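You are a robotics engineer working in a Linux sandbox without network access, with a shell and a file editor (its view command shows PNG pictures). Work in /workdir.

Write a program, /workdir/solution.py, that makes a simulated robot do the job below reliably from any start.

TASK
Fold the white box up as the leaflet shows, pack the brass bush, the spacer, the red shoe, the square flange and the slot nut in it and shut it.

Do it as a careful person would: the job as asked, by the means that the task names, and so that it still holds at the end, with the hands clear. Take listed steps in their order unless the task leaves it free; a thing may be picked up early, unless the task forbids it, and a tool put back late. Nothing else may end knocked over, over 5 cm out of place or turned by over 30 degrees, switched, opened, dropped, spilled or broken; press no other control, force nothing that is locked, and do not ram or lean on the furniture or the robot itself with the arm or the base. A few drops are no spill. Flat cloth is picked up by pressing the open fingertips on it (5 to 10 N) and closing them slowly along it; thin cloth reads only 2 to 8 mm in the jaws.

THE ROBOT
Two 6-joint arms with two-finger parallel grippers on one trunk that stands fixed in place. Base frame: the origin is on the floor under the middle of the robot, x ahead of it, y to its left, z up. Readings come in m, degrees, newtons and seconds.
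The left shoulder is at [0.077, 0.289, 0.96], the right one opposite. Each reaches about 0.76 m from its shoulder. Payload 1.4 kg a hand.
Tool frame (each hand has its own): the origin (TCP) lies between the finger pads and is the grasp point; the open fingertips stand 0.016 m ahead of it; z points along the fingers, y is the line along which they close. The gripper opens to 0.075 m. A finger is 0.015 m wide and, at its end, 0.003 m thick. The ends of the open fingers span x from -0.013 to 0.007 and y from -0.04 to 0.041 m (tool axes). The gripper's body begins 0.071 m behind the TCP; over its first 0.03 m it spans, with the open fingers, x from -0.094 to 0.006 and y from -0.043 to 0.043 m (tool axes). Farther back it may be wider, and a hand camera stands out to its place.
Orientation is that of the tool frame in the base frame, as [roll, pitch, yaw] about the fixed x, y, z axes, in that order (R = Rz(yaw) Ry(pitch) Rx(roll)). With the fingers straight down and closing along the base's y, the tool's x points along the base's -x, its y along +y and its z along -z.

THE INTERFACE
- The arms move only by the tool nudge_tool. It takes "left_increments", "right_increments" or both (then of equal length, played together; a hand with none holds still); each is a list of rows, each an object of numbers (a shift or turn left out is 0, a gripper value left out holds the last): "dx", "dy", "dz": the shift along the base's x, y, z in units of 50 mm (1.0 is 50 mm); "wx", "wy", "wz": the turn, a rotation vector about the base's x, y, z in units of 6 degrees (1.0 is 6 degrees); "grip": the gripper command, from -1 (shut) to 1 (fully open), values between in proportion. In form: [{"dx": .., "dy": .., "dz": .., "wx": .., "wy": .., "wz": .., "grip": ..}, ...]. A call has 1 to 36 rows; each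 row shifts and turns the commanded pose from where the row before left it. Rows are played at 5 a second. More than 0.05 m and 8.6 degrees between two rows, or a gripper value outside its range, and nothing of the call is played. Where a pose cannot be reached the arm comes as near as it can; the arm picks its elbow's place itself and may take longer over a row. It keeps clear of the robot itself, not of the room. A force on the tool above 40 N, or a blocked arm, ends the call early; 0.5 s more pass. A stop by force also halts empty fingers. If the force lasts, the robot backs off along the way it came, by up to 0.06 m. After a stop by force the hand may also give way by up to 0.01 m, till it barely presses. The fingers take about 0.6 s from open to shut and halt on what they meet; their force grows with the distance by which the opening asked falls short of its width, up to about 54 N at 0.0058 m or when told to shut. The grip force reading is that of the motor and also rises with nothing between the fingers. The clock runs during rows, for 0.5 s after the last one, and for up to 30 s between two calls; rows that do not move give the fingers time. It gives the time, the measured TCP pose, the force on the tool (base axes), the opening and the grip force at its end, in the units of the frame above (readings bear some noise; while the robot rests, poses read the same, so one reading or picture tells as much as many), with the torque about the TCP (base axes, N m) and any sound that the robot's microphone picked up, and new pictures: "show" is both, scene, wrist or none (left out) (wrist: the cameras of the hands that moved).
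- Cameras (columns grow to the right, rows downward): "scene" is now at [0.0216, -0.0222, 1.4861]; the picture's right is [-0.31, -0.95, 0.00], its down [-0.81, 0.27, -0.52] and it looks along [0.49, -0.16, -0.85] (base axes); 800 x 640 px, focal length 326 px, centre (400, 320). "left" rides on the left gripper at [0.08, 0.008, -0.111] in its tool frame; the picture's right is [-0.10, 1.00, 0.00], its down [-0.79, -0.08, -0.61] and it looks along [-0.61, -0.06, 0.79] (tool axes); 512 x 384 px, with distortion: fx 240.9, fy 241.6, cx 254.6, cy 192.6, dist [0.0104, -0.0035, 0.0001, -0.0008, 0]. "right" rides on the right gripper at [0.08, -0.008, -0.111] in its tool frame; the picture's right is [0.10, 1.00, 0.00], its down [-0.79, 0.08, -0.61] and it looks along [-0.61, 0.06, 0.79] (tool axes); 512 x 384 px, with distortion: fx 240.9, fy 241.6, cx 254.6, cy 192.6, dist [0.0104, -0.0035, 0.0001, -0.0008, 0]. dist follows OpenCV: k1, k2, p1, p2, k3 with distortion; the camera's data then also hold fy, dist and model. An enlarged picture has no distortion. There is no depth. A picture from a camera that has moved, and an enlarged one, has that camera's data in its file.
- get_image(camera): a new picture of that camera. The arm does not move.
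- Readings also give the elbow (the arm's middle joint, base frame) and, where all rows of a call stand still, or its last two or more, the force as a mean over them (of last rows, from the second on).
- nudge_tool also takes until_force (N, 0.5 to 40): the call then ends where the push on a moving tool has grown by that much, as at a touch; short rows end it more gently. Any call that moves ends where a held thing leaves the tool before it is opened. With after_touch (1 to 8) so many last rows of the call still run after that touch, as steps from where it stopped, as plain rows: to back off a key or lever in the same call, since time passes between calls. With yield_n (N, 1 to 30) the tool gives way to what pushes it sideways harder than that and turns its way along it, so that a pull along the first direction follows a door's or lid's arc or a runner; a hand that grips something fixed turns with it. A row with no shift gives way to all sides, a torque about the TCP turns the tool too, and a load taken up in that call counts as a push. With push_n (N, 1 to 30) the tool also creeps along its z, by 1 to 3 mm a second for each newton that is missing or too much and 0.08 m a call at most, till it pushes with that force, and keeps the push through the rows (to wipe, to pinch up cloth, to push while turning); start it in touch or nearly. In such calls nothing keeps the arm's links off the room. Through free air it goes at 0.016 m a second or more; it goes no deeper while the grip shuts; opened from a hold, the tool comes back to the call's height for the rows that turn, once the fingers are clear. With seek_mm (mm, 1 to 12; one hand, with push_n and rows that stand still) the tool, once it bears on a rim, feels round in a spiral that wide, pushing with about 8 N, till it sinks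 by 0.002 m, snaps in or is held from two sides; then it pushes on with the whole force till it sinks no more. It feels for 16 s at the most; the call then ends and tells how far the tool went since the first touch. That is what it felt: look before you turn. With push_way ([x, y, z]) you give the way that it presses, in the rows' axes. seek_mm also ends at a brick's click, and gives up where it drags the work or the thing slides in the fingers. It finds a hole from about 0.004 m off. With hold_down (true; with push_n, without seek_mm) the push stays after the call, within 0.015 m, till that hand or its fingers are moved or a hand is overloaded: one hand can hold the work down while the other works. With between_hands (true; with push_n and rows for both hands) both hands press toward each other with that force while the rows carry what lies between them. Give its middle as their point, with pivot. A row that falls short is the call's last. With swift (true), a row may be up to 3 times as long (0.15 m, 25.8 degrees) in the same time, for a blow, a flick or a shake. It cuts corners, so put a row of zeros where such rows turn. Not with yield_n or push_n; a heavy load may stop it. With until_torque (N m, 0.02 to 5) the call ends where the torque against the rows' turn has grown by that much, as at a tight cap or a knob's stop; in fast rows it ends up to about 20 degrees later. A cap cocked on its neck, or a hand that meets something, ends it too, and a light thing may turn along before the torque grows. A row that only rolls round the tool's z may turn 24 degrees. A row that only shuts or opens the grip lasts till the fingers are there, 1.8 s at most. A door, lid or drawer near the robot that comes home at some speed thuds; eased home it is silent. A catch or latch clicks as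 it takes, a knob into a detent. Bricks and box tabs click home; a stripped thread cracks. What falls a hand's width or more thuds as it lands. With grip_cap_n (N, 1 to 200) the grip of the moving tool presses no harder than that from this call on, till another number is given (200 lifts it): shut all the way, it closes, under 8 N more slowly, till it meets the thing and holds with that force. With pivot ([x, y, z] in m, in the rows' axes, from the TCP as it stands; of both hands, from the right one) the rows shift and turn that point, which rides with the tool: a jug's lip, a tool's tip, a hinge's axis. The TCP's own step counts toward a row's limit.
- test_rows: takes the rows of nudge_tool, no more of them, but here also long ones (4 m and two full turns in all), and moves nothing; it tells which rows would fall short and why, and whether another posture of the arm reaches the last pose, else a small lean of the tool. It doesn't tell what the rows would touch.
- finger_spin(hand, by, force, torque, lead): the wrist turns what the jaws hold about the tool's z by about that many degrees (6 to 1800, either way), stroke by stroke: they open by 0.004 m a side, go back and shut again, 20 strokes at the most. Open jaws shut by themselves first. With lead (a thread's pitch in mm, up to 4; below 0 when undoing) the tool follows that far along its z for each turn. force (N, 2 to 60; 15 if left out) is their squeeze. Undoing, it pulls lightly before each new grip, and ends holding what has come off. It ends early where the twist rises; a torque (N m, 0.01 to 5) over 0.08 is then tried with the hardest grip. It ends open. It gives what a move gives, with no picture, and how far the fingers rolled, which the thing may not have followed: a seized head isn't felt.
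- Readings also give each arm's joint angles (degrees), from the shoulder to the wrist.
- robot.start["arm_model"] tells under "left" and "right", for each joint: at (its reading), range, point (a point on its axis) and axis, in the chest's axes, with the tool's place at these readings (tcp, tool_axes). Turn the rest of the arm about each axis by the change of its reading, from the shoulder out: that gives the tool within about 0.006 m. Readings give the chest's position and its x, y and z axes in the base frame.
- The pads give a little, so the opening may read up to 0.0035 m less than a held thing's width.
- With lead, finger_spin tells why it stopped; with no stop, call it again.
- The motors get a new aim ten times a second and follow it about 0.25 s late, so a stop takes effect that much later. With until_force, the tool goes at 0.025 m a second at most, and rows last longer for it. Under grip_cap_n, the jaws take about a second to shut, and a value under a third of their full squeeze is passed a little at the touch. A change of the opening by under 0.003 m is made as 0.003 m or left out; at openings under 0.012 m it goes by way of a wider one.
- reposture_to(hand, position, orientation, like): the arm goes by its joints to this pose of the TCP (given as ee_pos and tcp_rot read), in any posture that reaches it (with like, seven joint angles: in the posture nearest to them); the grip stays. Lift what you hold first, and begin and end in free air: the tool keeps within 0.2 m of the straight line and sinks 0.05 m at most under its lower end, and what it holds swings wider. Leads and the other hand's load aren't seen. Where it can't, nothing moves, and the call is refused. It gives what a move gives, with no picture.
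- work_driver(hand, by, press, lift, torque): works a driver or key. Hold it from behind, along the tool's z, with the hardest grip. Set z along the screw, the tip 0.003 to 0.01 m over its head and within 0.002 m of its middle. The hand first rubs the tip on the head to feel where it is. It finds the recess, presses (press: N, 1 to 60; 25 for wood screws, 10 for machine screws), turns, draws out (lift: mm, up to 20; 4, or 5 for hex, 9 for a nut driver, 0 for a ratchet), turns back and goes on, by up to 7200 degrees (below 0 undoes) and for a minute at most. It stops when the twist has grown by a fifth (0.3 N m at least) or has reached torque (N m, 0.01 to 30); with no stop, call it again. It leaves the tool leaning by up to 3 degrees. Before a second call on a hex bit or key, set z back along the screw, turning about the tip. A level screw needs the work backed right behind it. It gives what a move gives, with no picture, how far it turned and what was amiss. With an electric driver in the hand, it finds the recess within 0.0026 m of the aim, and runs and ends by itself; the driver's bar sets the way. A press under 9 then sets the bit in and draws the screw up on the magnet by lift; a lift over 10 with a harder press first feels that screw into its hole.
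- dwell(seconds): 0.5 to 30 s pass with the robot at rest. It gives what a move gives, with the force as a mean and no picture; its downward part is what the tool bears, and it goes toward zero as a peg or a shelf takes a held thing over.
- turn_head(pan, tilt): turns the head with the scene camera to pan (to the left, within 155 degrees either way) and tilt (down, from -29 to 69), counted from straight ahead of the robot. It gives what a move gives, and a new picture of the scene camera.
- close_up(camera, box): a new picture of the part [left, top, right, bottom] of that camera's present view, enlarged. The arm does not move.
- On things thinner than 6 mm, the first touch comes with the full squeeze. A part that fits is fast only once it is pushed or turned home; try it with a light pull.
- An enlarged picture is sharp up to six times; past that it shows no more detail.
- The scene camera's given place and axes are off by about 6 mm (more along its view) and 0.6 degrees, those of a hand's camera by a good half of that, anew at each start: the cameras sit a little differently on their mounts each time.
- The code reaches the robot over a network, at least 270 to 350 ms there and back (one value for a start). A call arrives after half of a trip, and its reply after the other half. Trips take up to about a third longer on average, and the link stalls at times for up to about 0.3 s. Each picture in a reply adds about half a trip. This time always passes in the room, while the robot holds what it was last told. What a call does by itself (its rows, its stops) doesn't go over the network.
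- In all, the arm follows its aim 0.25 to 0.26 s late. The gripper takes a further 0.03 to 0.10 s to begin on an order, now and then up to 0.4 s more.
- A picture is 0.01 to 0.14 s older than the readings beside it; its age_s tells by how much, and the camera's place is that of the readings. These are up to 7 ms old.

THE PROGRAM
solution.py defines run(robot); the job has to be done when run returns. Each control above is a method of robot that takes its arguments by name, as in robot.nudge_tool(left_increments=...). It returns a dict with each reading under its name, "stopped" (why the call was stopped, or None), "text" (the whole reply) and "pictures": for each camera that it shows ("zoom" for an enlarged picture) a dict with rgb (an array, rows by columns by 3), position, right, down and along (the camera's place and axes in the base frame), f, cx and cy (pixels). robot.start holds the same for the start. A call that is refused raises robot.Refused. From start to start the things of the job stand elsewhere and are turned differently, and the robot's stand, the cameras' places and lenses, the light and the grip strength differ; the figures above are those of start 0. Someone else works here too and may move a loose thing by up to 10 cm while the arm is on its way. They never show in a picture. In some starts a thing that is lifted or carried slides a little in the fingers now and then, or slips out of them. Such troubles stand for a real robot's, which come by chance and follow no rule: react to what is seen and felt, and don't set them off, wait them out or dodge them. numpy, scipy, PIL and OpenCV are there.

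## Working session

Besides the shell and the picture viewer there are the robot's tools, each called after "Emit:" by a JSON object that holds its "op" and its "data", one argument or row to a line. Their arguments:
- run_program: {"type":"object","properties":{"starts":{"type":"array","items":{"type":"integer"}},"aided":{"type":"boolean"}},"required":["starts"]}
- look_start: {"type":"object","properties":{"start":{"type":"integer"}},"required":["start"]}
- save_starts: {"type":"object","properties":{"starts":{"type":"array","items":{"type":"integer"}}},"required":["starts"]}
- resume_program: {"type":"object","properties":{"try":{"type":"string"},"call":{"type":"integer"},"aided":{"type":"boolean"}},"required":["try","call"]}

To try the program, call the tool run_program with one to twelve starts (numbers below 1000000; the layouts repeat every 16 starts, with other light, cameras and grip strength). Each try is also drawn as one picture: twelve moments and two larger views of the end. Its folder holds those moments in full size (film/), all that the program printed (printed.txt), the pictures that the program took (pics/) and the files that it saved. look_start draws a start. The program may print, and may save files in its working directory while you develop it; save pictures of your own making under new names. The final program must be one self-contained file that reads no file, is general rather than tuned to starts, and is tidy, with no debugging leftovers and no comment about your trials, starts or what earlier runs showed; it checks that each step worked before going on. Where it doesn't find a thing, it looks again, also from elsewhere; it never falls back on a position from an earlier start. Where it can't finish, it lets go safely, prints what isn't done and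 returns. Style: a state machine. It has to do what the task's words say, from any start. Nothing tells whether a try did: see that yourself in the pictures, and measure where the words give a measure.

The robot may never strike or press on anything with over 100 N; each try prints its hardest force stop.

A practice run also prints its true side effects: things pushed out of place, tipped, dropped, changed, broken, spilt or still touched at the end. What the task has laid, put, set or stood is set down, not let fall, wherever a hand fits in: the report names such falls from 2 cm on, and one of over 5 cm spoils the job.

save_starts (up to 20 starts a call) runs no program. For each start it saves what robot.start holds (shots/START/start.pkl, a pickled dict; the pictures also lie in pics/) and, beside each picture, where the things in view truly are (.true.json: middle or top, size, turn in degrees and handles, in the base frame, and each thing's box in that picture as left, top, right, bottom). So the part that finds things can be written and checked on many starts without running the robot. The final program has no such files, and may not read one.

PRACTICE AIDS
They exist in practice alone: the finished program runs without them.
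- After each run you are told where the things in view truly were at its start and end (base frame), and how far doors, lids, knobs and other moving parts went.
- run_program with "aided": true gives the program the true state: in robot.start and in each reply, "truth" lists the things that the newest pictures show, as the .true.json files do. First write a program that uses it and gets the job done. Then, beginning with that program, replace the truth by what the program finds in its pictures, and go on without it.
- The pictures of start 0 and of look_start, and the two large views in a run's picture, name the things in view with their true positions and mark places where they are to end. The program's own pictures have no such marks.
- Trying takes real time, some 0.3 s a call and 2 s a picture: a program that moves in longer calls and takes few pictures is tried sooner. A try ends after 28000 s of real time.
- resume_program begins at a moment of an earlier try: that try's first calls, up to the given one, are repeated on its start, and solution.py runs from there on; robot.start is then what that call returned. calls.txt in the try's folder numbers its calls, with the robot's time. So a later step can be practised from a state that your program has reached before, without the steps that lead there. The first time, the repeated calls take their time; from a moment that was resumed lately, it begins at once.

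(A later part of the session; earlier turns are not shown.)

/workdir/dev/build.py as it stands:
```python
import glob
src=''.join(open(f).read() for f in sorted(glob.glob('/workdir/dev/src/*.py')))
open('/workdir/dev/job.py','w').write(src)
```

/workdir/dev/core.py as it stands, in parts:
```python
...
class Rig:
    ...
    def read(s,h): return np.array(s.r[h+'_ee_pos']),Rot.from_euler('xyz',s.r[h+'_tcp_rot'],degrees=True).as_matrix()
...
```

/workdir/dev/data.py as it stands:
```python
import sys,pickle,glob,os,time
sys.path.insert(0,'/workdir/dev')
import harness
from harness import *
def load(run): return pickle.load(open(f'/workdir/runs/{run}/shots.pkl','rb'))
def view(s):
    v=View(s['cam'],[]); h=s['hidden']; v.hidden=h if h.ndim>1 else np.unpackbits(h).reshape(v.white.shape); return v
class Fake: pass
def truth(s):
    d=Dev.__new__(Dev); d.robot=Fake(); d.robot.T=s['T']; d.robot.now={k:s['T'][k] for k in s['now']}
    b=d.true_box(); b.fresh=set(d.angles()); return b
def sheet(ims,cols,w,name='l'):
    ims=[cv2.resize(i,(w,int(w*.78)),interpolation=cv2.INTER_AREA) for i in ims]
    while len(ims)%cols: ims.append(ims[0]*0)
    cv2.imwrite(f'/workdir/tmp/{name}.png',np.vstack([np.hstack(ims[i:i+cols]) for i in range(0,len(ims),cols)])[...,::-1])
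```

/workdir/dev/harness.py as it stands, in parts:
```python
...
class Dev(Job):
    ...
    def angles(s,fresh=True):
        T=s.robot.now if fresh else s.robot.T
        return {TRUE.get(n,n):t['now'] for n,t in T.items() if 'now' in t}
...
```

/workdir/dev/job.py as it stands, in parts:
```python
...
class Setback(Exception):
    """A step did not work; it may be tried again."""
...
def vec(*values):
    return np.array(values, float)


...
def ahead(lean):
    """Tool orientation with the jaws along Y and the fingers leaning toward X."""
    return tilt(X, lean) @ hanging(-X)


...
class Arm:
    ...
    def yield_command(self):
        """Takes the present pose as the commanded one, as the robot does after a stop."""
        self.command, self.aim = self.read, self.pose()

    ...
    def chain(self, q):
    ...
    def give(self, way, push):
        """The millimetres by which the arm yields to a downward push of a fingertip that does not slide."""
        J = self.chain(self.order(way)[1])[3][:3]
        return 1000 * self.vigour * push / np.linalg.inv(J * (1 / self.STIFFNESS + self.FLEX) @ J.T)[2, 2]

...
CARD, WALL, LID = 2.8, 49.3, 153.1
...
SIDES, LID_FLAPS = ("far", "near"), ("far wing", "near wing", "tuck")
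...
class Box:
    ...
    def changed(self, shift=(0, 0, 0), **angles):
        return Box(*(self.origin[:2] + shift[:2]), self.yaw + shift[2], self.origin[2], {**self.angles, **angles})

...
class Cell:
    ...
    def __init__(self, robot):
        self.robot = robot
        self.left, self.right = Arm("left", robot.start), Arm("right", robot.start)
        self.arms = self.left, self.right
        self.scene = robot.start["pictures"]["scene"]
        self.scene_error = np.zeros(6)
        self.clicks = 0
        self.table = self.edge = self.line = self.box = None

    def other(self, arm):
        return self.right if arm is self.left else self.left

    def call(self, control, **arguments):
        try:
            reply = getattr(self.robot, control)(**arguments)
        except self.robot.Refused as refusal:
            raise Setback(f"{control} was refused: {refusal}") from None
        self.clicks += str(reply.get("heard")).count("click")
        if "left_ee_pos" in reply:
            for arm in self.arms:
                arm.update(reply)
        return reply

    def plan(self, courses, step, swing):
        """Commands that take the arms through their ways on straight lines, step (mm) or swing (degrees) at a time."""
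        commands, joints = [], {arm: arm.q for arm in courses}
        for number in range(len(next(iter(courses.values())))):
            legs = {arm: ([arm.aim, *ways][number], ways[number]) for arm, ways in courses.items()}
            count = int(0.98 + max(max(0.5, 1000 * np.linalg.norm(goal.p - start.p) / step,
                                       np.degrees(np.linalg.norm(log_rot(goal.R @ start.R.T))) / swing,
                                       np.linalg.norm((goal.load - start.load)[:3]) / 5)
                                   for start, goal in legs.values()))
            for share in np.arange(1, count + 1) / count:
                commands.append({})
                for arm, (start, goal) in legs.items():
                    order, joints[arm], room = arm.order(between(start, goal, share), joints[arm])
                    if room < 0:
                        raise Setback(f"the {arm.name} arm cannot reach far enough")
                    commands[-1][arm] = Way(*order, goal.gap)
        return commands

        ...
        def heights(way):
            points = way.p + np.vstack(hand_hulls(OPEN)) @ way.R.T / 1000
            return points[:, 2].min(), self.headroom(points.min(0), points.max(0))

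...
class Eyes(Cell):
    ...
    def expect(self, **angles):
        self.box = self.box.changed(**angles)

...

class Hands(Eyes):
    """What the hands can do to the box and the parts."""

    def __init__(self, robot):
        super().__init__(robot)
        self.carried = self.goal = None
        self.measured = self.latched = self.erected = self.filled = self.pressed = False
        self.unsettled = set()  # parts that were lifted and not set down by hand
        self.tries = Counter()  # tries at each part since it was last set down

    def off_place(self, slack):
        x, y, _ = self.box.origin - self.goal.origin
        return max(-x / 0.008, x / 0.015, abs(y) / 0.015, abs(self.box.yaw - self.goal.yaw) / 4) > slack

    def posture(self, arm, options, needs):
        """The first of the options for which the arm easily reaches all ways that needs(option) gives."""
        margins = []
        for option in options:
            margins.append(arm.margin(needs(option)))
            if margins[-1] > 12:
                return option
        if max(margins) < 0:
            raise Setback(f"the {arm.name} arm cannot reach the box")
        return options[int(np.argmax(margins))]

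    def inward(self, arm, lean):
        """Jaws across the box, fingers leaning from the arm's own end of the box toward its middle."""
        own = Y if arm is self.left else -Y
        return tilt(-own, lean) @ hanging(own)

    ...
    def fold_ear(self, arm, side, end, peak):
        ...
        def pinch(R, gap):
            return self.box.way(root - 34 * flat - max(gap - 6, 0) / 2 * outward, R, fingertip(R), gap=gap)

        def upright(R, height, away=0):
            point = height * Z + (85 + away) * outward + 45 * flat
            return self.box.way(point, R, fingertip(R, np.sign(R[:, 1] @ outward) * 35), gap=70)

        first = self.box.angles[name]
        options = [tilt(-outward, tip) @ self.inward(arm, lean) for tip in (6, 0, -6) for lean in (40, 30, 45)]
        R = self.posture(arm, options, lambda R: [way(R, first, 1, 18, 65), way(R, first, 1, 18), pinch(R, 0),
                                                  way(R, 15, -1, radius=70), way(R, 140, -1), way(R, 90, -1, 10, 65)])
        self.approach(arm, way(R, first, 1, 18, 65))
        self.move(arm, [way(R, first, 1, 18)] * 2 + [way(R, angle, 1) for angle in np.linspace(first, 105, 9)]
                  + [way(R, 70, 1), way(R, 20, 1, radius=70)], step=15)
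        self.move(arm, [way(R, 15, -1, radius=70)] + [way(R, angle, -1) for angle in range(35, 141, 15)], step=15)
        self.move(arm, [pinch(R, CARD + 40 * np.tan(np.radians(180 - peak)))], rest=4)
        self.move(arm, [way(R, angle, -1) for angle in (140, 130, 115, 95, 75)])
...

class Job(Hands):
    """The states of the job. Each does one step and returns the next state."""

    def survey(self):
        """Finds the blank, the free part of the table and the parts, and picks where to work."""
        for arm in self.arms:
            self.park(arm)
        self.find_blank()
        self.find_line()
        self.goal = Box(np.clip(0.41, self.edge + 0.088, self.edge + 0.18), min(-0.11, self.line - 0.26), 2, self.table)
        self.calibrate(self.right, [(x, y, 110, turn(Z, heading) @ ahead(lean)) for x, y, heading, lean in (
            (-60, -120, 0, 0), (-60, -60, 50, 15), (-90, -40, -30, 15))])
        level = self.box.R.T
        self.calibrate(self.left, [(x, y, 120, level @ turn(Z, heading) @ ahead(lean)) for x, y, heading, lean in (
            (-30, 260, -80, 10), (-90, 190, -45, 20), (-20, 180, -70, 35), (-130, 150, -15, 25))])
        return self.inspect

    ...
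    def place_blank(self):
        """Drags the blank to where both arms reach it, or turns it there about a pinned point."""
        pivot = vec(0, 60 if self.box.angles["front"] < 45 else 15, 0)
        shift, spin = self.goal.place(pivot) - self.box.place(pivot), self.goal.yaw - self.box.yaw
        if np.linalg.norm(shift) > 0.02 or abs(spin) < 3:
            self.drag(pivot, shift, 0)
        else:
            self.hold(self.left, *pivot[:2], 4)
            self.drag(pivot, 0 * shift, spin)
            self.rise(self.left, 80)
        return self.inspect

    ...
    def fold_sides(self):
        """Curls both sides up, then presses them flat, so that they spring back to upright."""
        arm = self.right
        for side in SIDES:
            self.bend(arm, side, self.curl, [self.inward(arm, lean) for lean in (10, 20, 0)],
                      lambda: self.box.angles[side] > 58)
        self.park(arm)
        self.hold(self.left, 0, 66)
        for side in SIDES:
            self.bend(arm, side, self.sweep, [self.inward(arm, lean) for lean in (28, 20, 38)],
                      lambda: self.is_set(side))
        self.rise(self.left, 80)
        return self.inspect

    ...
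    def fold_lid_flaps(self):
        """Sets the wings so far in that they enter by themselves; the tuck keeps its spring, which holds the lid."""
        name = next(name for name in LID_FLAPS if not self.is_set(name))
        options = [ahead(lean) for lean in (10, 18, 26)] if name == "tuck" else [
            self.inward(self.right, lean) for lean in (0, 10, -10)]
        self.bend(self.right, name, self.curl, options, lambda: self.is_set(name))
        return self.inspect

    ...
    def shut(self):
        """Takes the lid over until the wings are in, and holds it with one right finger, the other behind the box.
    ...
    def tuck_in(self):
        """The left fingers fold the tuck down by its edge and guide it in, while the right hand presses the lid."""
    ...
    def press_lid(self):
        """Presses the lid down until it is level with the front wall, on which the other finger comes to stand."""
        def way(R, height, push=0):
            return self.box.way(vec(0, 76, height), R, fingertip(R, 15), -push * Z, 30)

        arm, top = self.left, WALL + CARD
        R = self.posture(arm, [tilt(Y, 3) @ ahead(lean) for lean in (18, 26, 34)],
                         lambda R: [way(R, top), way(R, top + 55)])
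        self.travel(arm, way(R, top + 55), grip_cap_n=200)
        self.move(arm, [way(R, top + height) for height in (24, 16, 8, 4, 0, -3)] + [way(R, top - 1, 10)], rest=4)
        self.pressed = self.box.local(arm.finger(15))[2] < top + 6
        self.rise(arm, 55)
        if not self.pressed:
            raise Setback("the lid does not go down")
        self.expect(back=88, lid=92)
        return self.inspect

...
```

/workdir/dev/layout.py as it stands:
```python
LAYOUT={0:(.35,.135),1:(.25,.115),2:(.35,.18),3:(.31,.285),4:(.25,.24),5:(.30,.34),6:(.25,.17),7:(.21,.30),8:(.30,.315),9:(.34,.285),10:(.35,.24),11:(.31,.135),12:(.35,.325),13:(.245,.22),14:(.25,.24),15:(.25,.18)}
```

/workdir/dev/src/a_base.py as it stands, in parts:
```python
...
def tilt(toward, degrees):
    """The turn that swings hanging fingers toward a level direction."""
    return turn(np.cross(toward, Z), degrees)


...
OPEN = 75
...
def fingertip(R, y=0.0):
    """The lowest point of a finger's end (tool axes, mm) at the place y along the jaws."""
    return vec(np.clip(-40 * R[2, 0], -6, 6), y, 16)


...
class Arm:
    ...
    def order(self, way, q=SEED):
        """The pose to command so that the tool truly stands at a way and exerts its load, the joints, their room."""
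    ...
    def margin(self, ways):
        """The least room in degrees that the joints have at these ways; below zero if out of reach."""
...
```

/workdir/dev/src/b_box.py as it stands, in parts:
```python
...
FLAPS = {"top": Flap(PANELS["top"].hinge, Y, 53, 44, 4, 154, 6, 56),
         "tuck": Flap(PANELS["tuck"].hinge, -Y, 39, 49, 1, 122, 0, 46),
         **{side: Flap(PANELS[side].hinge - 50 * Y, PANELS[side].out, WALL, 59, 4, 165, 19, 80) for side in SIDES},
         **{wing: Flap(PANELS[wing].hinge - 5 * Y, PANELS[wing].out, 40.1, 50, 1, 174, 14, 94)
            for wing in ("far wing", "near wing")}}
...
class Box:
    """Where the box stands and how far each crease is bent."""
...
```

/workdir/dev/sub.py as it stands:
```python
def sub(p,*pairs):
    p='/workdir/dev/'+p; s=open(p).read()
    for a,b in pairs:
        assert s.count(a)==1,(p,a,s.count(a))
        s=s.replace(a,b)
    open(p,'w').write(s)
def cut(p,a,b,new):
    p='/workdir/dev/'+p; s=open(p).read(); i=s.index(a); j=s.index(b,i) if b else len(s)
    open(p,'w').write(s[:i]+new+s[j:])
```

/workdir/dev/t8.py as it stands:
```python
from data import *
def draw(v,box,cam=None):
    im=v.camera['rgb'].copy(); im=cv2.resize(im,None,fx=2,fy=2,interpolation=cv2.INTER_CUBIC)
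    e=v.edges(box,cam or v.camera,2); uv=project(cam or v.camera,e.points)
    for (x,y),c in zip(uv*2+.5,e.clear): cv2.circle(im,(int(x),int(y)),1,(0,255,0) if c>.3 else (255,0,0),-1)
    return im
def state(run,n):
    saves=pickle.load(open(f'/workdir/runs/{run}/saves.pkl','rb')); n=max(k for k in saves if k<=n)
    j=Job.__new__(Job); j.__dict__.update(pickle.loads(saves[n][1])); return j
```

View /workdir/tmp/l.png

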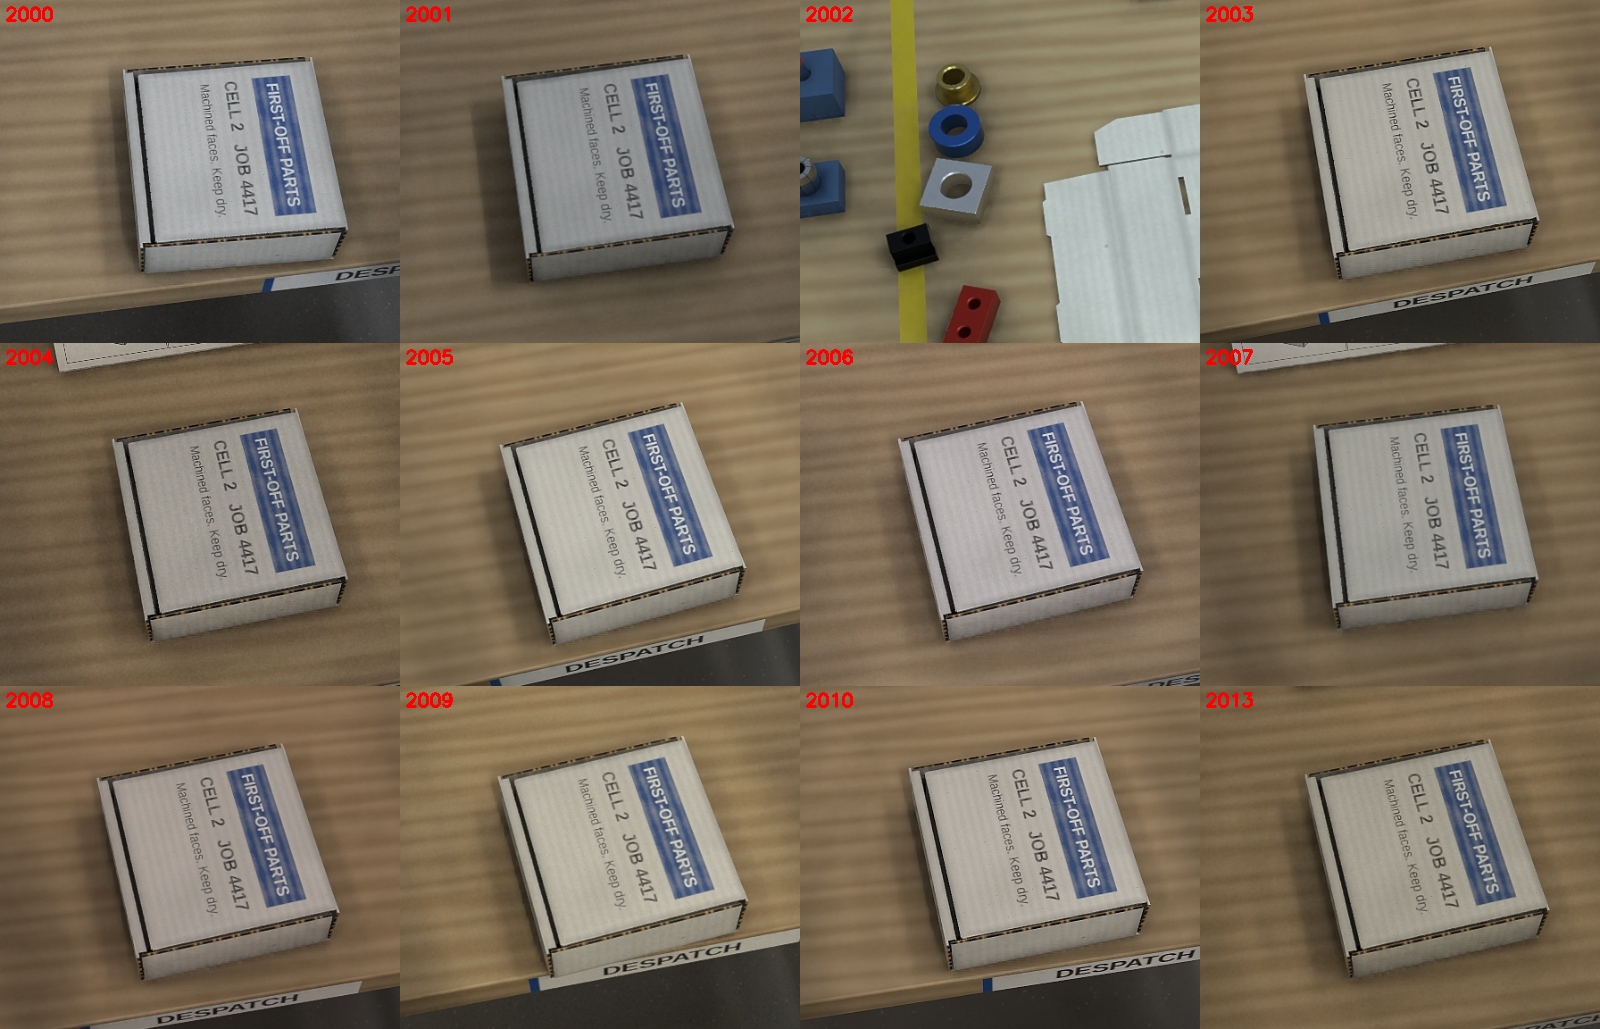

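```bash
cd /workdir; tail -40 runs/131_start2002/calls.txt | cut -c1-150; cat dev/t11.py | head -60; ls shots | head -40
```

```text
137 313.4 s nudge_tool
138 313.7 s get_image
139 315.9 s nudge_tool
140 316.2 s get_image
141 318.5 s nudge_tool
142 318.8 s get_image
143 323.1 s nudge_tool
144 323.4 s get_image
145 327.5 s nudge_tool
146 327.8 s get_image
147 331.5 s nudge_tool
148 331.8 s get_image
149 337.1 s nudge_tool
150 337.4 s close_up
151 338.0 s close_up
152 339.1 s close_up
153 340.0 s close_up
154 340.6 s close_up
155 341.6 s close_up
156 342.6 s close_up
157 343.1 s close_up
158 344.1 s close_up
159 345.1 s close_up
160 345.7 s close_up
161 346.7 s close_up
162 347.6 s close_up
163 348.2 s close_up
164 349.6 s close_up
165 350.6 s close_up
166 351.2 s close_up
167 352.5 s close_up
168 353.5 s close_up
169 354.1 s close_up
170 355.3 s close_up
171 356.2 s close_up
172 356.9 s close_up
173 357.9 s close_up
174 358.9 s close_up
175 359.6 s close_up
176 360.7 s close_up
import os
os.environ['OMP_NUM_THREADS']=os.environ['OPENBLAS_NUM_THREADS']='1'
from t8 import *
import json,multiprocessing as mp,time
cv2.setNumThreads(1)
exec(open('layout.py').read())
RUNS=[os.path.basename(d) for d in sorted(glob.glob('/workdir/runs/12[0127]_*')) if os.path.exists(d+'/saves.pkl')]
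class P(Job):
    def find_parts(s): pass
    def transfer(s,name,targets,fits):
        r=s.route(name,targets,fits)
        if not r: return False
        arm,lean,across,heading,place,final=r
        s.parts[name]=Spot(place+s.rng.normal(0,.0015,3)*(1,1,0),final-across); s.story.append(f'{name.split()[-1][:3]}:{arm.name[0]}{lean}'); return True
def sim(a):
    L,seed=a; rng=np.random.default_rng(100*L+seed); t0=time.time()
    j=state(RUNS[rng.integers(len(RUNS))],300); j.__class__=P; j.rng=rng; j.story=[]; j.tries=Counter(); j.unsettled=set()
    T={}
    for f in glob.glob(f'/workdir/shots/{L}/**/*.true.json',recursive=True):
        d=json.load(open(f)); d=d if isinstance(d,list) else d.get('things',d); T.update({t['name']:t for t in d})
    off=rng.normal(0,.004,2); j.edge,j.line=LAYOUT[L]+off; j.table=.74
    j.goal=Box(np.clip(0.41,j.edge+.088,j.edge+.18),min(-.11,j.line-.26),2,.74)
    b=T['white box']; j.box=Box(*(b['centre'][:2]+off),wrap(b['yaw']-180),.74)
    j.parts={n:Spot(vec(*(T[n]['centre'][:2]+off),.74),T[n]['yaw']) for n in PARTS}
    def disturb(rad):
        for _ in range(99):
            n=list(PARTS)[rng.integers(5)]; an=rng.uniform(0,360); p=j.parts[n].p+rng.uniform(.05,.1)*vec(cos(an),sin(an),0); sp=Spot(p,j.parts[n].yaw)
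            if j.roomy(n,10)(sp) and p[0]>j.edge+.04 and p[0]<j.edge+.36 and p[1]<j.line-.02 and np.linalg.norm(j.box.edges()[:,:2]-j.box.local(p)[:2],axis=1).min()>35 and np.isinf(j.box.covers(j.box.local(p+Z),j.box.local(p[None])))[0] and min(np.linalg.norm((p-a.points[0])[:2]) for a in j.arms)<.665:
                j.parts[n]=sp; j.story.append(f'<{n.split()[-1]} {(p[:2]*1000).round()}>'); return
    try:
        if seed%3==1: disturb(.1)
        for _ in range(12):
            if not j.in_the_way(): break
            j.make_room()
        else: raise Setback('loop')
        j.story.append('|')
        j.box=Box(*(j.goal.origin[:2]+rng.uniform(-.012,.018,2)),2+rng.uniform(-5,4),.74,{**dict.fromkeys(PANELS,90.),'floor':0,'back':42,'lid':6,'tuck':55,'far wing':96,'near wing':96,'far back ear':85,'near back ear':85})
        if seed%3==2: disturb(.1)
        for _ in range(16):
            if j.pack()==j.shut: break
        else: raise Setback('loop')
        res='ok'
    except Setback as e: res='FAIL '+str(e)+str({k:((v.p[:2]*1000).round(),round(v.yaw)) for k,v in j.parts.items()})
    return f"L{L}/{seed} {' '.join(j.story)} {time.time()-t0:.0f}s {res}"
if __name__=='__main__':
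    jobs=eval(sys.argv[1])
    with mp.Pool(2) as p:
        for r in p.imap(sim,jobs): print(r,flush=True)
0
1
10
11
12
13
14
15
2
3
4
5
6
7
8
9
```

Emit:
{"op": "save_starts", "data": {
  "starts": [2002]
}}

```text
shots/2002: start.pkl, pics/000_scene.true.json, pics/000_right.true.json, pics/000_left.true.json
```

```bash
cd /workdir/dev; cat t8.py; cat layout.py; cat > t13.py <<'EOF'
from t8 import *
import pickle
class Rb:
    start=pickle.load(open('/workdir/shots/2002/start.pkl','rb'))
j=Job(Rb); j.table=.74
arm=j.right; flap=FLAPS['far']
def way(R,rock,height): return j.box.way(flap.hinge+height*Z,tilt(flap.out,rock)@R,fingertip(R),gap=OPEN)
for x in (.41,.43,.44,.45,.46,.47,.48):
    j.box=Box(x,-.116,1,.74)
    print(x,[[round(arm.margin([way(j.inward(arm,l),*a)])) for a in((-8,0),(26,15))] for l in (10,20,0,30)])
print(arm.range)
for x in (.45,.47):
  j.box=Box(x,-.116,1,.74)
  for a in((-8,0),(26,15)): print(arm.order(way(j.inward(arm,10),*a))[1])
EOF
python3 t13.py
```

```text
from data import *
def draw(v,box,cam=None):
    im=v.camera['rgb'].copy(); im=cv2.resize(im,None,fx=2,fy=2,interpolation=cv2.INTER_CUBIC)
    e=v.edges(box,cam or v.camera,2); uv=project(cam or v.camera,e.points)
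    for (x,y),c in zip(uv*2+.5,e.clear): cv2.circle(im,(int(x),int(y)),1,(0,255,0) if c>.3 else (255,0,0),-1)
    return im
def state(run,n):
    saves=pickle.load(open(f'/workdir/runs/{run}/saves.pkl','rb')); n=max(k for k in saves if k<=n)
    j=Job.__new__(Job); j.__dict__.update(pickle.loads(saves[n][1])); return j
LAYOUT={0:(.35,.135),1:(.25,.115),2:(.35,.18),3:(.31,.285),4:(.25,.24),5:(.30,.34),6:(.25,.17),7:(.21,.30),8:(.30,.315),9:(.34,.285),10:(.35,.24),11:(.31,.135),12:(.35,.325),13:(.245,.22),14:(.25,.24),15:(.25,.18)}
0.41 [[20, 47], [23, 44], [16, 44], [25, 40]]
0.43 [[13, 44], [17, 43], [9, 41], [20, 40]]
0.44 [[9, 43], [14, 43], [1, 40], [17, 39]]
0.45 [[2, 41], [9, 42], [-1, 39], [13, 39]]
0.46 [[-1, 40], [2, 42], [-1, 37], [8, 39]]
0.47 [[-1, 38], [-1, 40], [-1, 35], [0, 39]]
0.48 [[-1, 37], [-1, 39], [-1, 34], [-1, 38]]
[[-148.  173.]
 [ -88.  118.]
 [   2.  175.]
 [ -88.   88.]
 [   2.  178.]
 [-118.  118.]]
[ 17.   80.2  24.4  80.3  78.2 -73.8]
[ 21.   42.2 102.3   7.7  89.1 -72.1]
[ 16.4  91.2   2.   88.   78.3 -74.4]
[ 20.1  45.4  96.2  10.7  88.7 -72.9]
```

```bash
cd /workdir/dev; cat > t14.py <<'EOF'
import os
os.environ['OMP_NUM_THREADS']=os.environ['OPENBLAS_NUM_THREADS']='1'
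from t8 import *
import multiprocessing as mp,time,traceback
cv2.setNumThreads(1)
RUNS=[os.path.basename(d) for d in sorted(glob.glob('/workdir/runs/12[0127]_*')) if os.path.exists(d+'/saves.pkl')]
class Dry(Job):
    def locate(s): pass
    def locate_by(s,*a): pass
    def check_hand(s,a): pass
    def anchor(s,a): pass
    def touch(s,arm,way,heights,y=0,ground=CARD):
        step=arm.give(way(ground),7); s.move(arm,[way(heights[0]),way(ground-(1.6*step-1.5)-3)]); s.move(arm,[way(ground)])
    def move(s,arm,ways,step=30,swing=7,rest=0,along=None,**o):
        C={arm:ways,s.other(arm):along} if along else {arm:ways}
        s.plan(C,60,15)
        for a,w in C.items():
            a.aim=w[-1]._replace(gap=None); a.q=a.order(w[-1],a.q)[1]; a.read=a.command=a.chain(a.q)[:2]; a.trim=np.zeros(3); a.squeeze=8
            g=[x.gap for x in w if x.gap is not None]
            if g: a.gap=min(max(g[-1]+6*(g[-1]<OPEN),10),OPEN)
        s.clicks+=1
    def bend(s,arm,name,stroke,options,done,once=False):
        seq={'curl':{'far':[0,40,62],'near':[0,40,62],'top':[0,20],'tuck':[0,50]}.get(name,[0,45,80,96]),'sweep':[62,85]}[stroke.__name__]
        it=iter(seq[1:])
        def st(arm,flap,R,angle):
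            stroke(arm,flap,R,angle); s.expect(**{name:next(it)}); return True
        s.expect(**{name:seq[0]})
        super().bend(arm,name,st,options,lambda:s.box.angles[name]>=seq[-1])
    def off_place(s,k): return False
def sim(a):
    r,x,y,yaw=a; j=state(RUNS[r%len(RUNS)],300); j.__class__=Dry; j.latched=False; j.line=max(y+.26,.115); j.edge=.35 if x>.43 else .25
    j.box=j.goal=Box(x,y,yaw,.74); out=[]
    for a_ in j.arms: a_.q=vec(-45,0,95,72,90,0); a_.read=a_.command=a_.chain(a_.q)[:2]; a_.yield_command()
    def flaps(n):
        def f():
            j.expect(**{k:(0 if k==n else 120) for k in LID_FLAPS}); j.fold_lid_flaps(); j.expect(**{'far wing':96,'near wing':96,'tuck':52})
        f.__name__=n; return f
    def sh(): j.expect(back=42,lid=4); j.shut(); j.tuck_in()
    for st in (j.fold_sides,j.fold_front_ears,j.crease_top,j.raise_front,j.roll_front,j.fold_back_ears,*map(flaps,LID_FLAPS),j.raise_back,sh,j.press_lid):
        try: st()
        except Setback as e:
            tb=[f.name+':'+str(f.lineno) for f in traceback.extract_tb(e.__traceback__) if f.filename.endswith('job.py') and f.name not in('plan',)]
            out.append(f"{st.__name__}({'>'.join(tb[-3:])})")
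        for a_ in j.arms: a_.q=vec(-45,0,95,72,90,0); a_.read=a_.command=a_.chain(a_.q)[:2]; a_.yield_command()
    return f'{a} '+' '.join(out)
if __name__=='__main__':
    with mp.Pool(2) as p:
        for r in p.imap(sim,eval(sys.argv[1])): print(r,flush=True)
EOF
time python3 t14.py "[(k,x,-.11,2) for k,x in enumerate((.37,.38,.39,.41,.43,.44,.45,.46,.47,.48))]"
```

```text
(0, 0.37, -0.11, 2) 
(1, 0.38, -0.11, 2) 
(2, 0.39, -0.11, 2) 
(3, 0.41, -0.11, 2) 
(4, 0.43, -0.11, 2) 
(5, 0.44, -0.11, 2) 
(6, 0.45, -0.11, 2) 
(7, 0.46, -0.11, 2) 
(8, 0.47, -0.11, 2) 
(9, 0.48, -0.11, 2) fold_sides(fold_sides:1571>bend:1271>posture:1057) fold_front_ears(fold_front_ears:1585>fold_ear:1309>posture:1057)
real	0m49.116s
user	1m35.071s
sys	0m0.913s
```

```bash
cd /workdir/dev; cat > t15.py <<'EOF'
from t8 import *
import pickle
RUNS=[os.path.basename(d) for d in sorted(glob.glob('/workdir/runs/12[0127]_*')) if os.path.exists(d+'/saves.pkl')]
flap=FLAPS['far']
def lim(j,leans):
    arm=j.right
    def way(R,rock,height): return j.box.way(flap.hinge+height*Z,tilt(flap.out,rock)@R,fingertip(R),gap=OPEN)
    for x in np.arange(.43,.52,.002):
        j.box=Box(x,-.116,1,j.table)
        if max(arm.margin([way(j.inward(arm,l),*a) for a in((-8,0),(26,15))]) for l in leans)<0: return round(x,3)
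for r in RUNS:
    j=state(r,300); print(r,round(j.table,4),round(j.edge,3),LAYOUT[int(r.split('start')[1])%16][0],j.goal.origin.round(3)*1000,lim(j,(10,20)),lim(j,(30,)),j.right.points[0]*1000)
for s in (0,1,2,2002):
    class Rb: start=pickle.load(open(f'/workdir/shots/{s}/start.pkl','rb'))
    j=Job(Rb); j.table=.74; print(s,lim(j,(10,20)),lim(j,(30,)),j.right.points[0]*1000)
EOF
python3 t15.py
```

```text
120_start34 0.74 0.352 0.35 [ 440. -110.  740.] 0.46 0.468 [  60.1 -300.3  919.2]
120_start35 0.74 0.304 0.31 [ 410. -110.  740.] 0.474 0.482 [  60.2 -300.   918.9]
120_start36 0.74 0.247 0.25 [ 410. -110.  740.] 0.454 0.462 [  60.  -300.   919.2]
120_start37 0.74 0.307 0.3 [ 410. -110.  740.] 0.474 0.482 [  60.  -299.8  919.1]
121_start42 0.74 0.355 0.35 [ 443. -110.  740.] 0.474 0.482 [  60.  -300.   919.1]
121_start43 0.74 0.307 0.31 [ 410. -131.  740.] 0.476 0.484 [  60. -300.  919.]
121_start44 0.74 0.352 0.35 [ 440. -110.  740.] 0.47 0.476 [  60.  -300.1  919. ]
121_start45 0.74 0.256 0.245 [ 410. -110.  740.] 0.472 0.478 [  60.1 -300.   919. ]
122_start46 0.74 0.253 0.25 [ 410. -110.  740.] 0.484 0.492 [  60.  -300.1  919.1]
122_start47 0.74 0.259 0.25 [ 410. -110.  740.] 0.468 0.474 [  59.9 -300.   919. ]
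122_start50 0.74 0.349 0.35 [ 437. -110.  740.] 0.46 0.468 [  60.1 -300.   919.1]
122_start53 0.74 0.304 0.3 [ 410. -110.  740.] 0.462 0.47 [  60.  -299.9  919. ]
127_start48 0.74 0.352 0.35 [ 440. -128.  740.] 0.47 0.476 [  59.9 -300.1  919. ]
127_start49 0.74 0.25 0.25 [ 410. -128.  740.] 0.454 0.462 [  60.1 -300.2  919.3]
127_start54 0.74 0.256 0.25 [ 410. -110.  740.] 0.462 0.47 [  60. -300.  919.]
127_start55 0.74 0.202 0.21 [ 382. -110.  740.] 0.458 0.464 [  60.1 -300.   919. ]
0 0.464 0.472 [  60.1 -300.1  919.1]
1 0.464 0.472 [  59.8 -299.9  919.1]
2 0.464 0.472 [  60.1 -299.9  919.2]
2002 0.464 0.472 [  59.9 -300.1  919.3]
```

```bash
cd /workdir/dev; time python3 t14.py "[(k,x,y,w) for k,(x,y,w) in enumerate(itertools.product((.38,.42,.46),(-.175,-.135,-.075),(-6,10)))]"
```

```text
(0, 0.38, -0.175, -6) 
(1, 0.38, -0.175, 10) fold_back_ears(fold_back_ears:1673>fold_ear:1309>posture:1057)
(2, 0.38, -0.135, -6) 
(3, 0.38, -0.135, 10) 
(4, 0.38, -0.075, -6) 
(5, 0.38, -0.075, 10) 
(6, 0.42, -0.175, -6) 
(7, 0.42, -0.175, 10) press_lid(press_lid:1782>posture:1057)
(8, 0.42, -0.135, -6) 
(9, 0.42, -0.135, 10) 
(10, 0.42, -0.075, -6) 
(11, 0.42, -0.075, 10) 
(12, 0.46, -0.175, -6) fold_front_ears(fold_front_ears:1585>fold_ear:1309>posture:1057) press_lid(press_lid:1782>posture:1057)
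(13, 0.46, -0.175, 10) fold_sides(fold_sides:1571>bend:1271>posture:1057) fold_front_ears(fold_front_ears:1585>fold_ear:1309>posture:1057) crease_top(crease_top:1593>bend:1271>posture:1057) raise_front(raise_front:1618>posture:1057) fold_back_ears(fold_back_ears:1673>fold_ear:1309>posture:1057) far wing(fold_lid_flaps:1682>bend:1271>posture:1057) press_lid(press_lid:1782>posture:1057)
(14, 0.46, -0.135, -6) 
(15, 0.46, -0.135, 10) fold_sides(fold_sides:1571>bend:1271>posture:1057) far wing(fold_lid_flaps:1682>bend:1271>posture:1057)
(16, 0.46, -0.075, -6) 
(17, 0.46, -0.075, 10) fold_sides(fold_sides:1571>bend:1271>posture:1057) far wing(fold_lid_flaps:1682>bend:1271>posture:1057)
real	1m22.087s
user	2m40.772s
sys	0m0.897s
```

```bash
cd /workdir/dev; cat > /tmp/e2.py <<'EOF'
exec(open('/workdir/dev/sub.py').read())
sub('src/e_job.py',
 ("        self.unsettled = set()  #","        self.awkward = False  # whether an arm could not reach the box where it stands\n        self.unsettled = set()  #"),
 ("""        x, y, _ = self.box.origin - self.goal.origin
        return max(-x / 0.008, x / 0.015, abs(y) / 0.015, abs(self.box.yaw - self.goal.yaw) / 4) > slack
""","""        \"\"\"Whether the box has to be moved; the farther out its goal is, the less it may stand beyond it.\"\"\"
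        x, y, _ = self.box.origin - self.goal.origin
        beyond = np.interp(self.goal.origin[0], (0.41, 0.44), (0.015, 0.009))
        errors = -x / 0.008, x / beyond, abs(y) / 0.015, abs(self.box.yaw - self.goal.yaw) / 4
        return max(errors) > slack or self.awkward
"""),
 ("""        if max(margins) < 0:
            raise Setback(f"the {arm.name} arm cannot reach the box")
""","""        if max(margins) < 0:
            self.awkward = True
            raise Setback(f"the {arm.name} arm cannot reach the box")
"""),
 ("for tip in (6, 0, -6) for lean in (40, 30, 45)]","for tip in (6, 0, -6, 12) for lean in (40, 30, 45)]"))
sub('src/f_job.py',
 ("self.goal = Box(np.clip(0.41, self.edge + 0.088, self.edge + 0.18), min(-0.11, self.line - 0.26), 2, self.table)",
  "x, y = np.clip(HANDY, self.edge + 0.088, self.edge + 0.18), min(-0.11, self.line - 0.26)\n        self.goal = Box(x, y, 2, self.table)"),
 ("""        pivot = vec(0, 60 if self.box""","""        if self.awkward:
            self.goal, self.awkward = self.goal.changed((np.clip(HANDY - self.goal.origin[0], -0.004, 0.004), 0, 0)), False
        pivot = vec(0, 60 if self.box"""),
 ("[self.inward(arm, lean) for lean in (10, 20, 0)],","[self.inward(arm, lean) for lean in (10, 20, 0, 28)],"),
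 ("for lean in (0, 10, -10)]","for lean in (0, 10, -10, 20)]"),
 ("[tilt(Y, 3) @ ahead(lean) for lean in (18, 26, 34)]","[tilt(Y, 3) @ ahead(lean) for lean in (18, 26, 34, 42)]"),
 ("class Job(Hands):","HANDY = 0.41  # how far ahead of the robot both arms work best on the box\n\n\nclass Job(Hands):"))
sub('src/e_job.py',("(0.41, 0.44), (0.015, 0.009))","(HANDY, HANDY + 0.03), (0.015, 0.009))"),("class Hands(Eyes):","HANDY = 0.41  # how far ahead of the robot both arms work best on the box\n\n\nclass Hands(Eyes):"))
sub('src/f_job.py',("HANDY = 0.41  # how far ahead of the robot both arms work best on the box\n\n\n",""),
("""            self.goal, self.awkward = self.goal.changed((np.clip(HANDY - self.goal.origin[0], -0.004, 0.004), 0, 0)), False
""","""            self.goal = self.goal.changed((np.clip(HANDY - self.goal.origin[0], -0.004, 0.004), 0, 0))
            self.awkward = False
"""))
EOF
python3 /tmp/e2.py; python3 build.py; awk 'length>120 {print FNR":"length": "$0}' job.py;  sed -i 's/j.latched=False;/j.latched=j.awkward=False;/' t14.py; time python3 t14.py "[(k,x,y,w) for k,(x,y,w) in enumerate(itertools.product((.38,.42,.455),(-.175,-.135),(-6,10)))]"
```

```text
(0, 0.38, -0.175, -6) 
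(1, 0.38, -0.175, 10) fold_back_ears(fold_back_ears:1685>fold_ear:1317>posture:1065)
(2, 0.38, -0.135, -6) 
(3, 0.38, -0.135, 10) 
(4, 0.42, -0.175, -6) 
(5, 0.42, -0.175, 10) 
(6, 0.42, -0.135, -6) 
(7, 0.42, -0.135, 10) 
(8, 0.455, -0.175, -6) fold_front_ears(fold_front_ears:1597>fold_ear:1317>posture:1065)
(9, 0.455, -0.175, 10) fold_sides(fold_sides:1588>bend:1287>sweep:1223) crease_top(crease_top:1605>bend:1279>posture:1065) raise_front(raise_front:1630>posture:1065) fold_back_ears(fold_back_ears:1685>fold_ear:1317>posture:1065)
(10, 0.455, -0.135, -6) fold_front_ears(fold_front_ears:1597>fold_ear:1317>posture:1065)
(11, 0.455, -0.135, 10) fold_sides(fold_sides:1583>bend:1279>posture:1065) far wing(fold_lid_flaps:1694>bend:1279>posture:1065)
real	0m52.723s
user	1m42.443s
sys	0m0.923s
```

```bash
cd /workdir/dev; cat > /tmp/e3.py <<'EOF'
exec(open('/workdir/dev/sub.py').read())
sub('src/e_job.py',
 ("        self.awkward = False  # whether an arm could not reach the box where it stands\n",""),
 ("""            self.awkward = True
            raise Setback(f"the {arm.name} arm cannot reach the box")
""","""            raise self.out_of_reach(arm)
"""))
sub('src/d_cell.py',
 ("        self.clicks = 0\n","        self.clicks = 0\n        self.awkward = False  # whether an arm has fallen short since the box was last moved\n"),
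 ("    def call(self, control","""    def out_of_reach(self, arm):
        self.awkward = True
        return Setback(f"the {arm.name} arm cannot reach far enough")

    def call(self, control"""),
 ("""                        raise Setback(f"the {arm.name} arm cannot reach far enough")
                    commands""","""                        raise self.out_of_reach(arm)
                    commands"""),
 ("""            raise Setback(f"the {arm.name} arm cannot reach far enough")
        begin""","""            raise self.out_of_reach(arm)
        begin"""))
EOF
python3 /tmp/e3.py; python3 build.py; grep -n "awkward\|out_of_reach" job.py; cp job.py ../solution.py; cp job.py sol_v3.py; python3 t14.py "[(0,.41,-.11,2),(1,.455,-.175,10)]"
```

```text
728:        self.awkward = False  # whether an arm has fallen short since the box was last moved
734:    def out_of_reach(self, arm):
735:        self.awkward = True
763:                        raise self.out_of_reach(arm)
849:            raise self.out_of_reach(arm)
1058:        return max(errors) > slack or self.awkward
1068:            raise self.out_of_reach(arm)
1556:        if self.awkward:
1558:            self.awkward = False
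(0, 0.41, -0.11, 2) 
(1, 0.455, -0.175, 10) fold_sides(fold_sides:1591>bend:1290>sweep:1226)
```

Emit:
{"op": "run_program", "data": {
  "starts": [2011,2012,2014,2015,2018,2016,2025,2026,2028,2034,2023,2017],
  "aided": false
}}

```text
start 2011: the program ran to its end; ended at 1686 s after 689 calls; force stops 0; side effects: none; picture: runs/133_start2011/film.png
truly, at the start (base frame, m): white box middle [0.484, -0.326, 0.741], turned -164.0 degrees; brass bush middle [0.444, 0.153, 0.75], turned -116.0 degrees; white box inside top [0.485, -0.328, 0.743], turned -164.0 degrees; spacer middle [0.564, 0.021, 0.748], turned -126.0 degrees; red shoe middle [0.337, -0.132, 0.749], turned -180.0 degrees; square flange middle [0.395, -0.055, 0.748], turned -72.0 degrees; slot nut middle [0.524, -0.045, 0.75], turned -177.0 degrees; white box right front ear middle [0.348, -0.253, 0.741], turned to -0.0 degrees (shut 90.0, open 0.0); white box right side middle [0.377, -0.356, 0.741], turned to 0.0 degrees (shut 90.0, open 0.0); black collet nut middle [0.389, 0.429, 0.752], turned 0.0 degrees; black collet nut middle [0.389, 0.344, 0.752], turned 0.0 degrees; white box front wall middle [0.455, -0.224, 0.741], turned to -0.0 degrees (shut 90.0, open 0.0); white box wall top middle [0.447, -0.197, 0.741], turned to -0.0 degrees (shut 90.0, open 0.0); white box inner wall middle [0.44, -0.17, 0.741], turned to 0.0 degrees (shut 90.0, open 0.0); white box right back ear middle [0.406, -0.458, 0.741], turned to 0.0 degrees (shut 90.0, open 0.0); black collet nut middle [0.389, 0.259, 0.752], turned 0.0 degrees
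truly, at the end (base frame, m): white box middle [0.396, -0.111, 0.741], turned -175.0 degrees; brass bush middle [0.35, -0.142, 0.753], turned -72.0 degrees; white box inside top [0.396, -0.112, 0.743], turned -175.0 degrees; spacer middle [0.443, -0.141, 0.751], turned -134.0 degrees; red shoe middle [0.356, -0.086, 0.752], turned -70.0 degrees; square flange middle [0.432, -0.077, 0.751], turned 5.0 degrees; slot nut middle [0.398, -0.146, 0.753], turned -175.0 degrees; black collet nut middle [0.389, 0.429, 0.752], turned 0.0 degrees; black collet nut middle [0.389, 0.344, 0.752], turned 0.0 degrees; yellow marker ring middle [0.389, 0.649, 0.747], turned 0.0 degrees; black collet nut middle [0.389, 0.259, 0.752], turned 0.0 degrees; red marker ring middle [0.389, 0.739, 0.747], turned 0.0 degrees; spring collet middle [0.509, 0.314, 0.762], turned 0.0 degrees; white box right back ear middle [0.343, -0.193, 0.766], turned to 89.4 degrees (shut 90.0, open 0.0); white box back wall middle [0.402, -0.193, 0.766], turned to 87.5 degrees (shut 90.0, open 0.0); spring collet middle [0.509, 0.259, 0.762], turned 0.0 degrees
truly, parts that move: white box right front ear turns from 90 (shut) to 0 (open) degrees: -0 at the start, -78.8 to 152.4 on the way, 89.6 at the end; white box right side turns from 90 (shut) to 0 (open) degrees: 0 at the start, 0 to 161.6 on the way, 90.2 at the end; white box front wall turns from 90 (shut) to 0 (open) degrees: -0 at the start, -0.2 to 90.6 on the way, 89.4 at the end; white box wall top turns from 90 (shut) to 0 (open) degrees: -0 at the start, -0 to 130.6 on the way, 89.5 at the end; white box inner wall turns from 90 (shut) to 0 (open) degrees: 0 at the start, -0.2 to 109.2 on the way, 89.7 at the end; white box right back ear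 turns from 90 (shut) to 0 (open) degrees: 0 at the start, -78.9 to 161.3 on the way, 89.4 at the end; white box back wall turns from 90 (shut) to 0 (open) degrees: -0 at the start, -0.7 to 90.5 on the way, 87.5 at the end; white box left front ear turns from 90 (shut) to 0 (open) degrees: -0 at the start, -44.1 to 150.6 on the way, 89.6 at the end
make_room: the slot nut is no longer in its place
pack: the brass bush is no longer in its place
pack: the brass bush is no longer in its place
pack: the brass bush is no longer in its place
pack: the brass bush is no longer in its place
pack: the brass bush is no longer in its place
pack: the brass bush is no longer in its place
pack: the brass bush is no longer in its place
pack: the brass bush is no longer in its place
pack: the brass bush is no longer in its place

start 2012: the program ran to its end; ended at 1521 s after 583 calls; force stops 0; side effects: none; picture: runs/133_start2012/film.png
truly, at the start (base frame, m): white box middle [0.477, -0.137, 0.741], turned 165.0 degrees; brass bush middle [0.665, 0.299, 0.75], turned 50.0 degrees; white box inside top [0.476, -0.139, 0.743], turned 165.0 degrees; spacer middle [0.622, 0.19, 0.748], turned -124.0 degrees; red shoe middle [0.548, 0.212, 0.749], turned 56.0 degrees; square flange middle [0.462, 0.211, 0.748], turned -67.0 degrees; slot nut middle [0.403, 0.3, 0.75], turned 87.0 degrees; white box right side middle [0.369, -0.108, 0.741], turned to -0.0 degrees (shut 90.0, open 0.0); white box right back ear middle [0.342, -0.21, 0.741], turned to 0.0 degrees (shut 90.0, open 0.0); white box right front ear middle [0.397, -0.004, 0.741], turned to -0.0 degrees (shut 90.0, open 0.0); white box back wall middle [0.449, -0.24, 0.741], turned to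 -0.0 degrees (shut 90.0, open 0.0); white box front wall middle [0.504, -0.034, 0.741], turned to -0.0 degrees (shut 90.0, open 0.0); white box right lid wing middle [0.325, -0.314, 0.741], turned to 0.0 degrees (shut 90.0, open 0.0); white box wall top middle [0.512, -0.007, 0.741], turned to -0.0 degrees (shut 90.0, open 0.0); white box inner wall middle [0.519, 0.019, 0.741], turned to -0.0 degrees (shut 90.0, open 0.0); black collet nut middle [0.439, 0.459, 0.752], turned 0.0 degrees
truly, at the end (base frame, m): white box middle [0.44, -0.084, 0.741], turned -177.0 degrees; brass bush middle [0.397, -0.118, 0.753], turned 42.0 degrees; white box inside top [0.44, -0.086, 0.743], turned -177.0 degrees; spacer middle [0.487, -0.113, 0.751], turned -122.0 degrees; red shoe middle [0.401, -0.052, 0.752], turned 3.0 degrees; square flange middle [0.483, -0.052, 0.751], turned -88.0 degrees; slot nut middle [0.44, -0.115, 0.753], turned 3.0 degrees; black collet nut middle [0.439, 0.544, 0.752], turned 0.0 degrees; black collet nut middle [0.439, 0.459, 0.752], turned 0.0 degrees; black collet nut middle [0.439, 0.629, 0.752], turned 0.0 degrees; spring collet middle [0.559, 0.514, 0.762], turned 0.0 degrees; spring collet middle [0.559, 0.459, 0.762], turned 0.0 degrees; spring collet middle [0.559, 0.404, 0.762], turned 0.0 degrees; collet stand middle [0.559, 0.459, 0.748], turned -90.0 degrees; white box right back ear middle [0.384, -0.165, 0.766], turned to 89.4 degrees (shut 90.0, open 0.0)
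truly, parts that move: white box right side turns from 90 (shut) to 0 (open) degrees: -0 at the start, -0 to 161.5 on the way, 89.8 at the end; white box right back ear turns from 90 (shut) to 0 (open) degrees: 0 at the start, -78.9 to 159.3 on the way, 89.4 at the end; white box right front ear turns from 90 (shut) to 0 (open) degrees: -0 at the start, -78.9 to 153.2 on the way, 89.6 at the end; white box back wall turns from 90 (shut) to 0 (open) degrees: -0 at the start, -0.2 to 90.5 on the way, 87.4 at the end; white box front wall turns from 90 (shut) to 0 (open) degrees: -0 at the start, -0.2 to 90.9 on the way, 89.4 at the end; white box right lid wing turns from 90 (shut) to 0 (open) degrees: 0 at the start, -1.1 to 172 on the way, 97.9 at the end; white box wall top turns from 90 (shut) to 0 (open) degrees: -0 at the start, -0 to 129.1 on the way, 92.4 at the end; white box inner wall turns from 90 (shut) to 0 (open) degrees: -0 at the start, -0 to 110 on the way, 86.9 at the end
pack: the brass bush is no longer in its place

start 2014: the program ran to its end; ended at 1564 s after 617 calls; force stops 0; side effects: none; picture: runs/133_start2014/film.png
truly, at the start (base frame, m): white box middle [0.452, -0.234, 0.741], turned 167.0 degrees; brass bush middle [0.555, 0.065, 0.75], turned -147.0 degrees; white box inside top [0.451, -0.236, 0.743], turned 167.0 degrees; spacer middle [0.446, 0.051, 0.748], turned -85.0 degrees; red shoe middle [0.395, 0.125, 0.749], turned -137.0 degrees; square flange middle [0.354, 0.043, 0.748], turned -68.0 degrees; slot nut middle [0.561, 0.145, 0.75], turned 155.0 degrees; white box right front ear middle [0.368, -0.105, 0.741], turned to -0.0 degrees (shut 90.0, open 0.0); white box right side middle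 [0.343, -0.209, 0.741], turned to 0.0 degrees (shut 90.0, open 0.0); spring collet middle [0.459, 0.304, 0.762], turned 0.0 degrees; white box front wall middle [0.476, -0.131, 0.741], turned to -0.0 degrees (shut 90.0, open 0.0); black collet nut middle [0.339, 0.359, 0.752], turned 0.0 degrees; white box right back ear middle [0.32, -0.312, 0.741], turned to 0.0 degrees (shut 90.0, open 0.0); white box wall top middle [0.482, -0.104, 0.741], turned to -0.0 degrees (shut 90.0, open 0.0); white box inner wall middle [0.488, -0.077, 0.741], turned to 0.0 degrees (shut 90.0, open 0.0); spring collet middle [0.459, 0.359, 0.762], turned 0.0 degrees
truly, at the end (base frame, m): white box middle [0.41, -0.108, 0.741], turned 179.0 degrees; brass bush middle [0.365, -0.139, 0.753], turned -132.0 degrees; white box inside top [0.41, -0.11, 0.743], turned 179.0 degrees; spacer middle [0.452, -0.141, 0.751], turned -65.0 degrees; red shoe middle [0.376, -0.078, 0.752], turned 179.0 degrees; square flange middle [0.453, -0.077, 0.751], turned 179.0 degrees; slot nut middle [0.41, -0.142, 0.753], turned 178.0 degrees; black collet nut middle [0.339, 0.529, 0.752], turned 0.0 degrees; black collet nut middle [0.339, 0.444, 0.752], turned 0.0 degrees; black collet nut middle [0.339, 0.359, 0.752], turned 0.0 degrees; spring collet middle [0.459, 0.414, 0.762], turned 0.0 degrees; spring collet middle [0.459, 0.359, 0.762], turned 0.0 degrees; collet stand middle [0.459, 0.359, 0.748], turned -90.0 degrees; yellow marker ring middle [0.339, 0.749, 0.747], turned 0.0 degrees; spring collet middle [0.459, 0.304, 0.762], turned 0.0 degrees; countersink middle [0.559, 0.414, 0.788], turned 0.0 degrees
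truly, parts that move: white box right front ear turns from 90 (shut) to 0 (open) degrees: -0 at the start, -76.9 to 155.8 on the way, 89.6 at the end; white box right side turns from 90 (shut) to 0 (open) degrees: 0 at the start, 0 to 160.7 on the way, 89.3 at the end; white box front wall turns from 90 (shut) to 0 (open) degrees: -0 at the start, -0.2 to 90.5 on the way, 89.4 at the end; white box right back ear turns from 90 (shut) to 0 (open) degrees: 0 at the start, -76.8 to 160.9 on the way, 89.4 at the end; white box wall top turns from 90 (shut) to 0 (open) degrees: -0 at the start, -0 to 137.4 on the way, 92 at the end; white box inner wall turns from 90 (shut) to 0 (open) degrees: 0 at the start, -0.1 to 108.3 on the way, 87.6 at the end; white box right lid wing turns from 90 (shut) to 0 (open) degrees: 0 at the start, 0 to 172 on the way, 96.6 at the end; white box lid flap turns from 90 (shut) to 0 (open) degrees: 0 at the start, 0 to 117.3 on the way, 85.2 at the end

start 2015: the program ran to its end; ended at 1538 s after 620 calls; force stops 0; side effects: none; picture: runs/133_start2015/film.png
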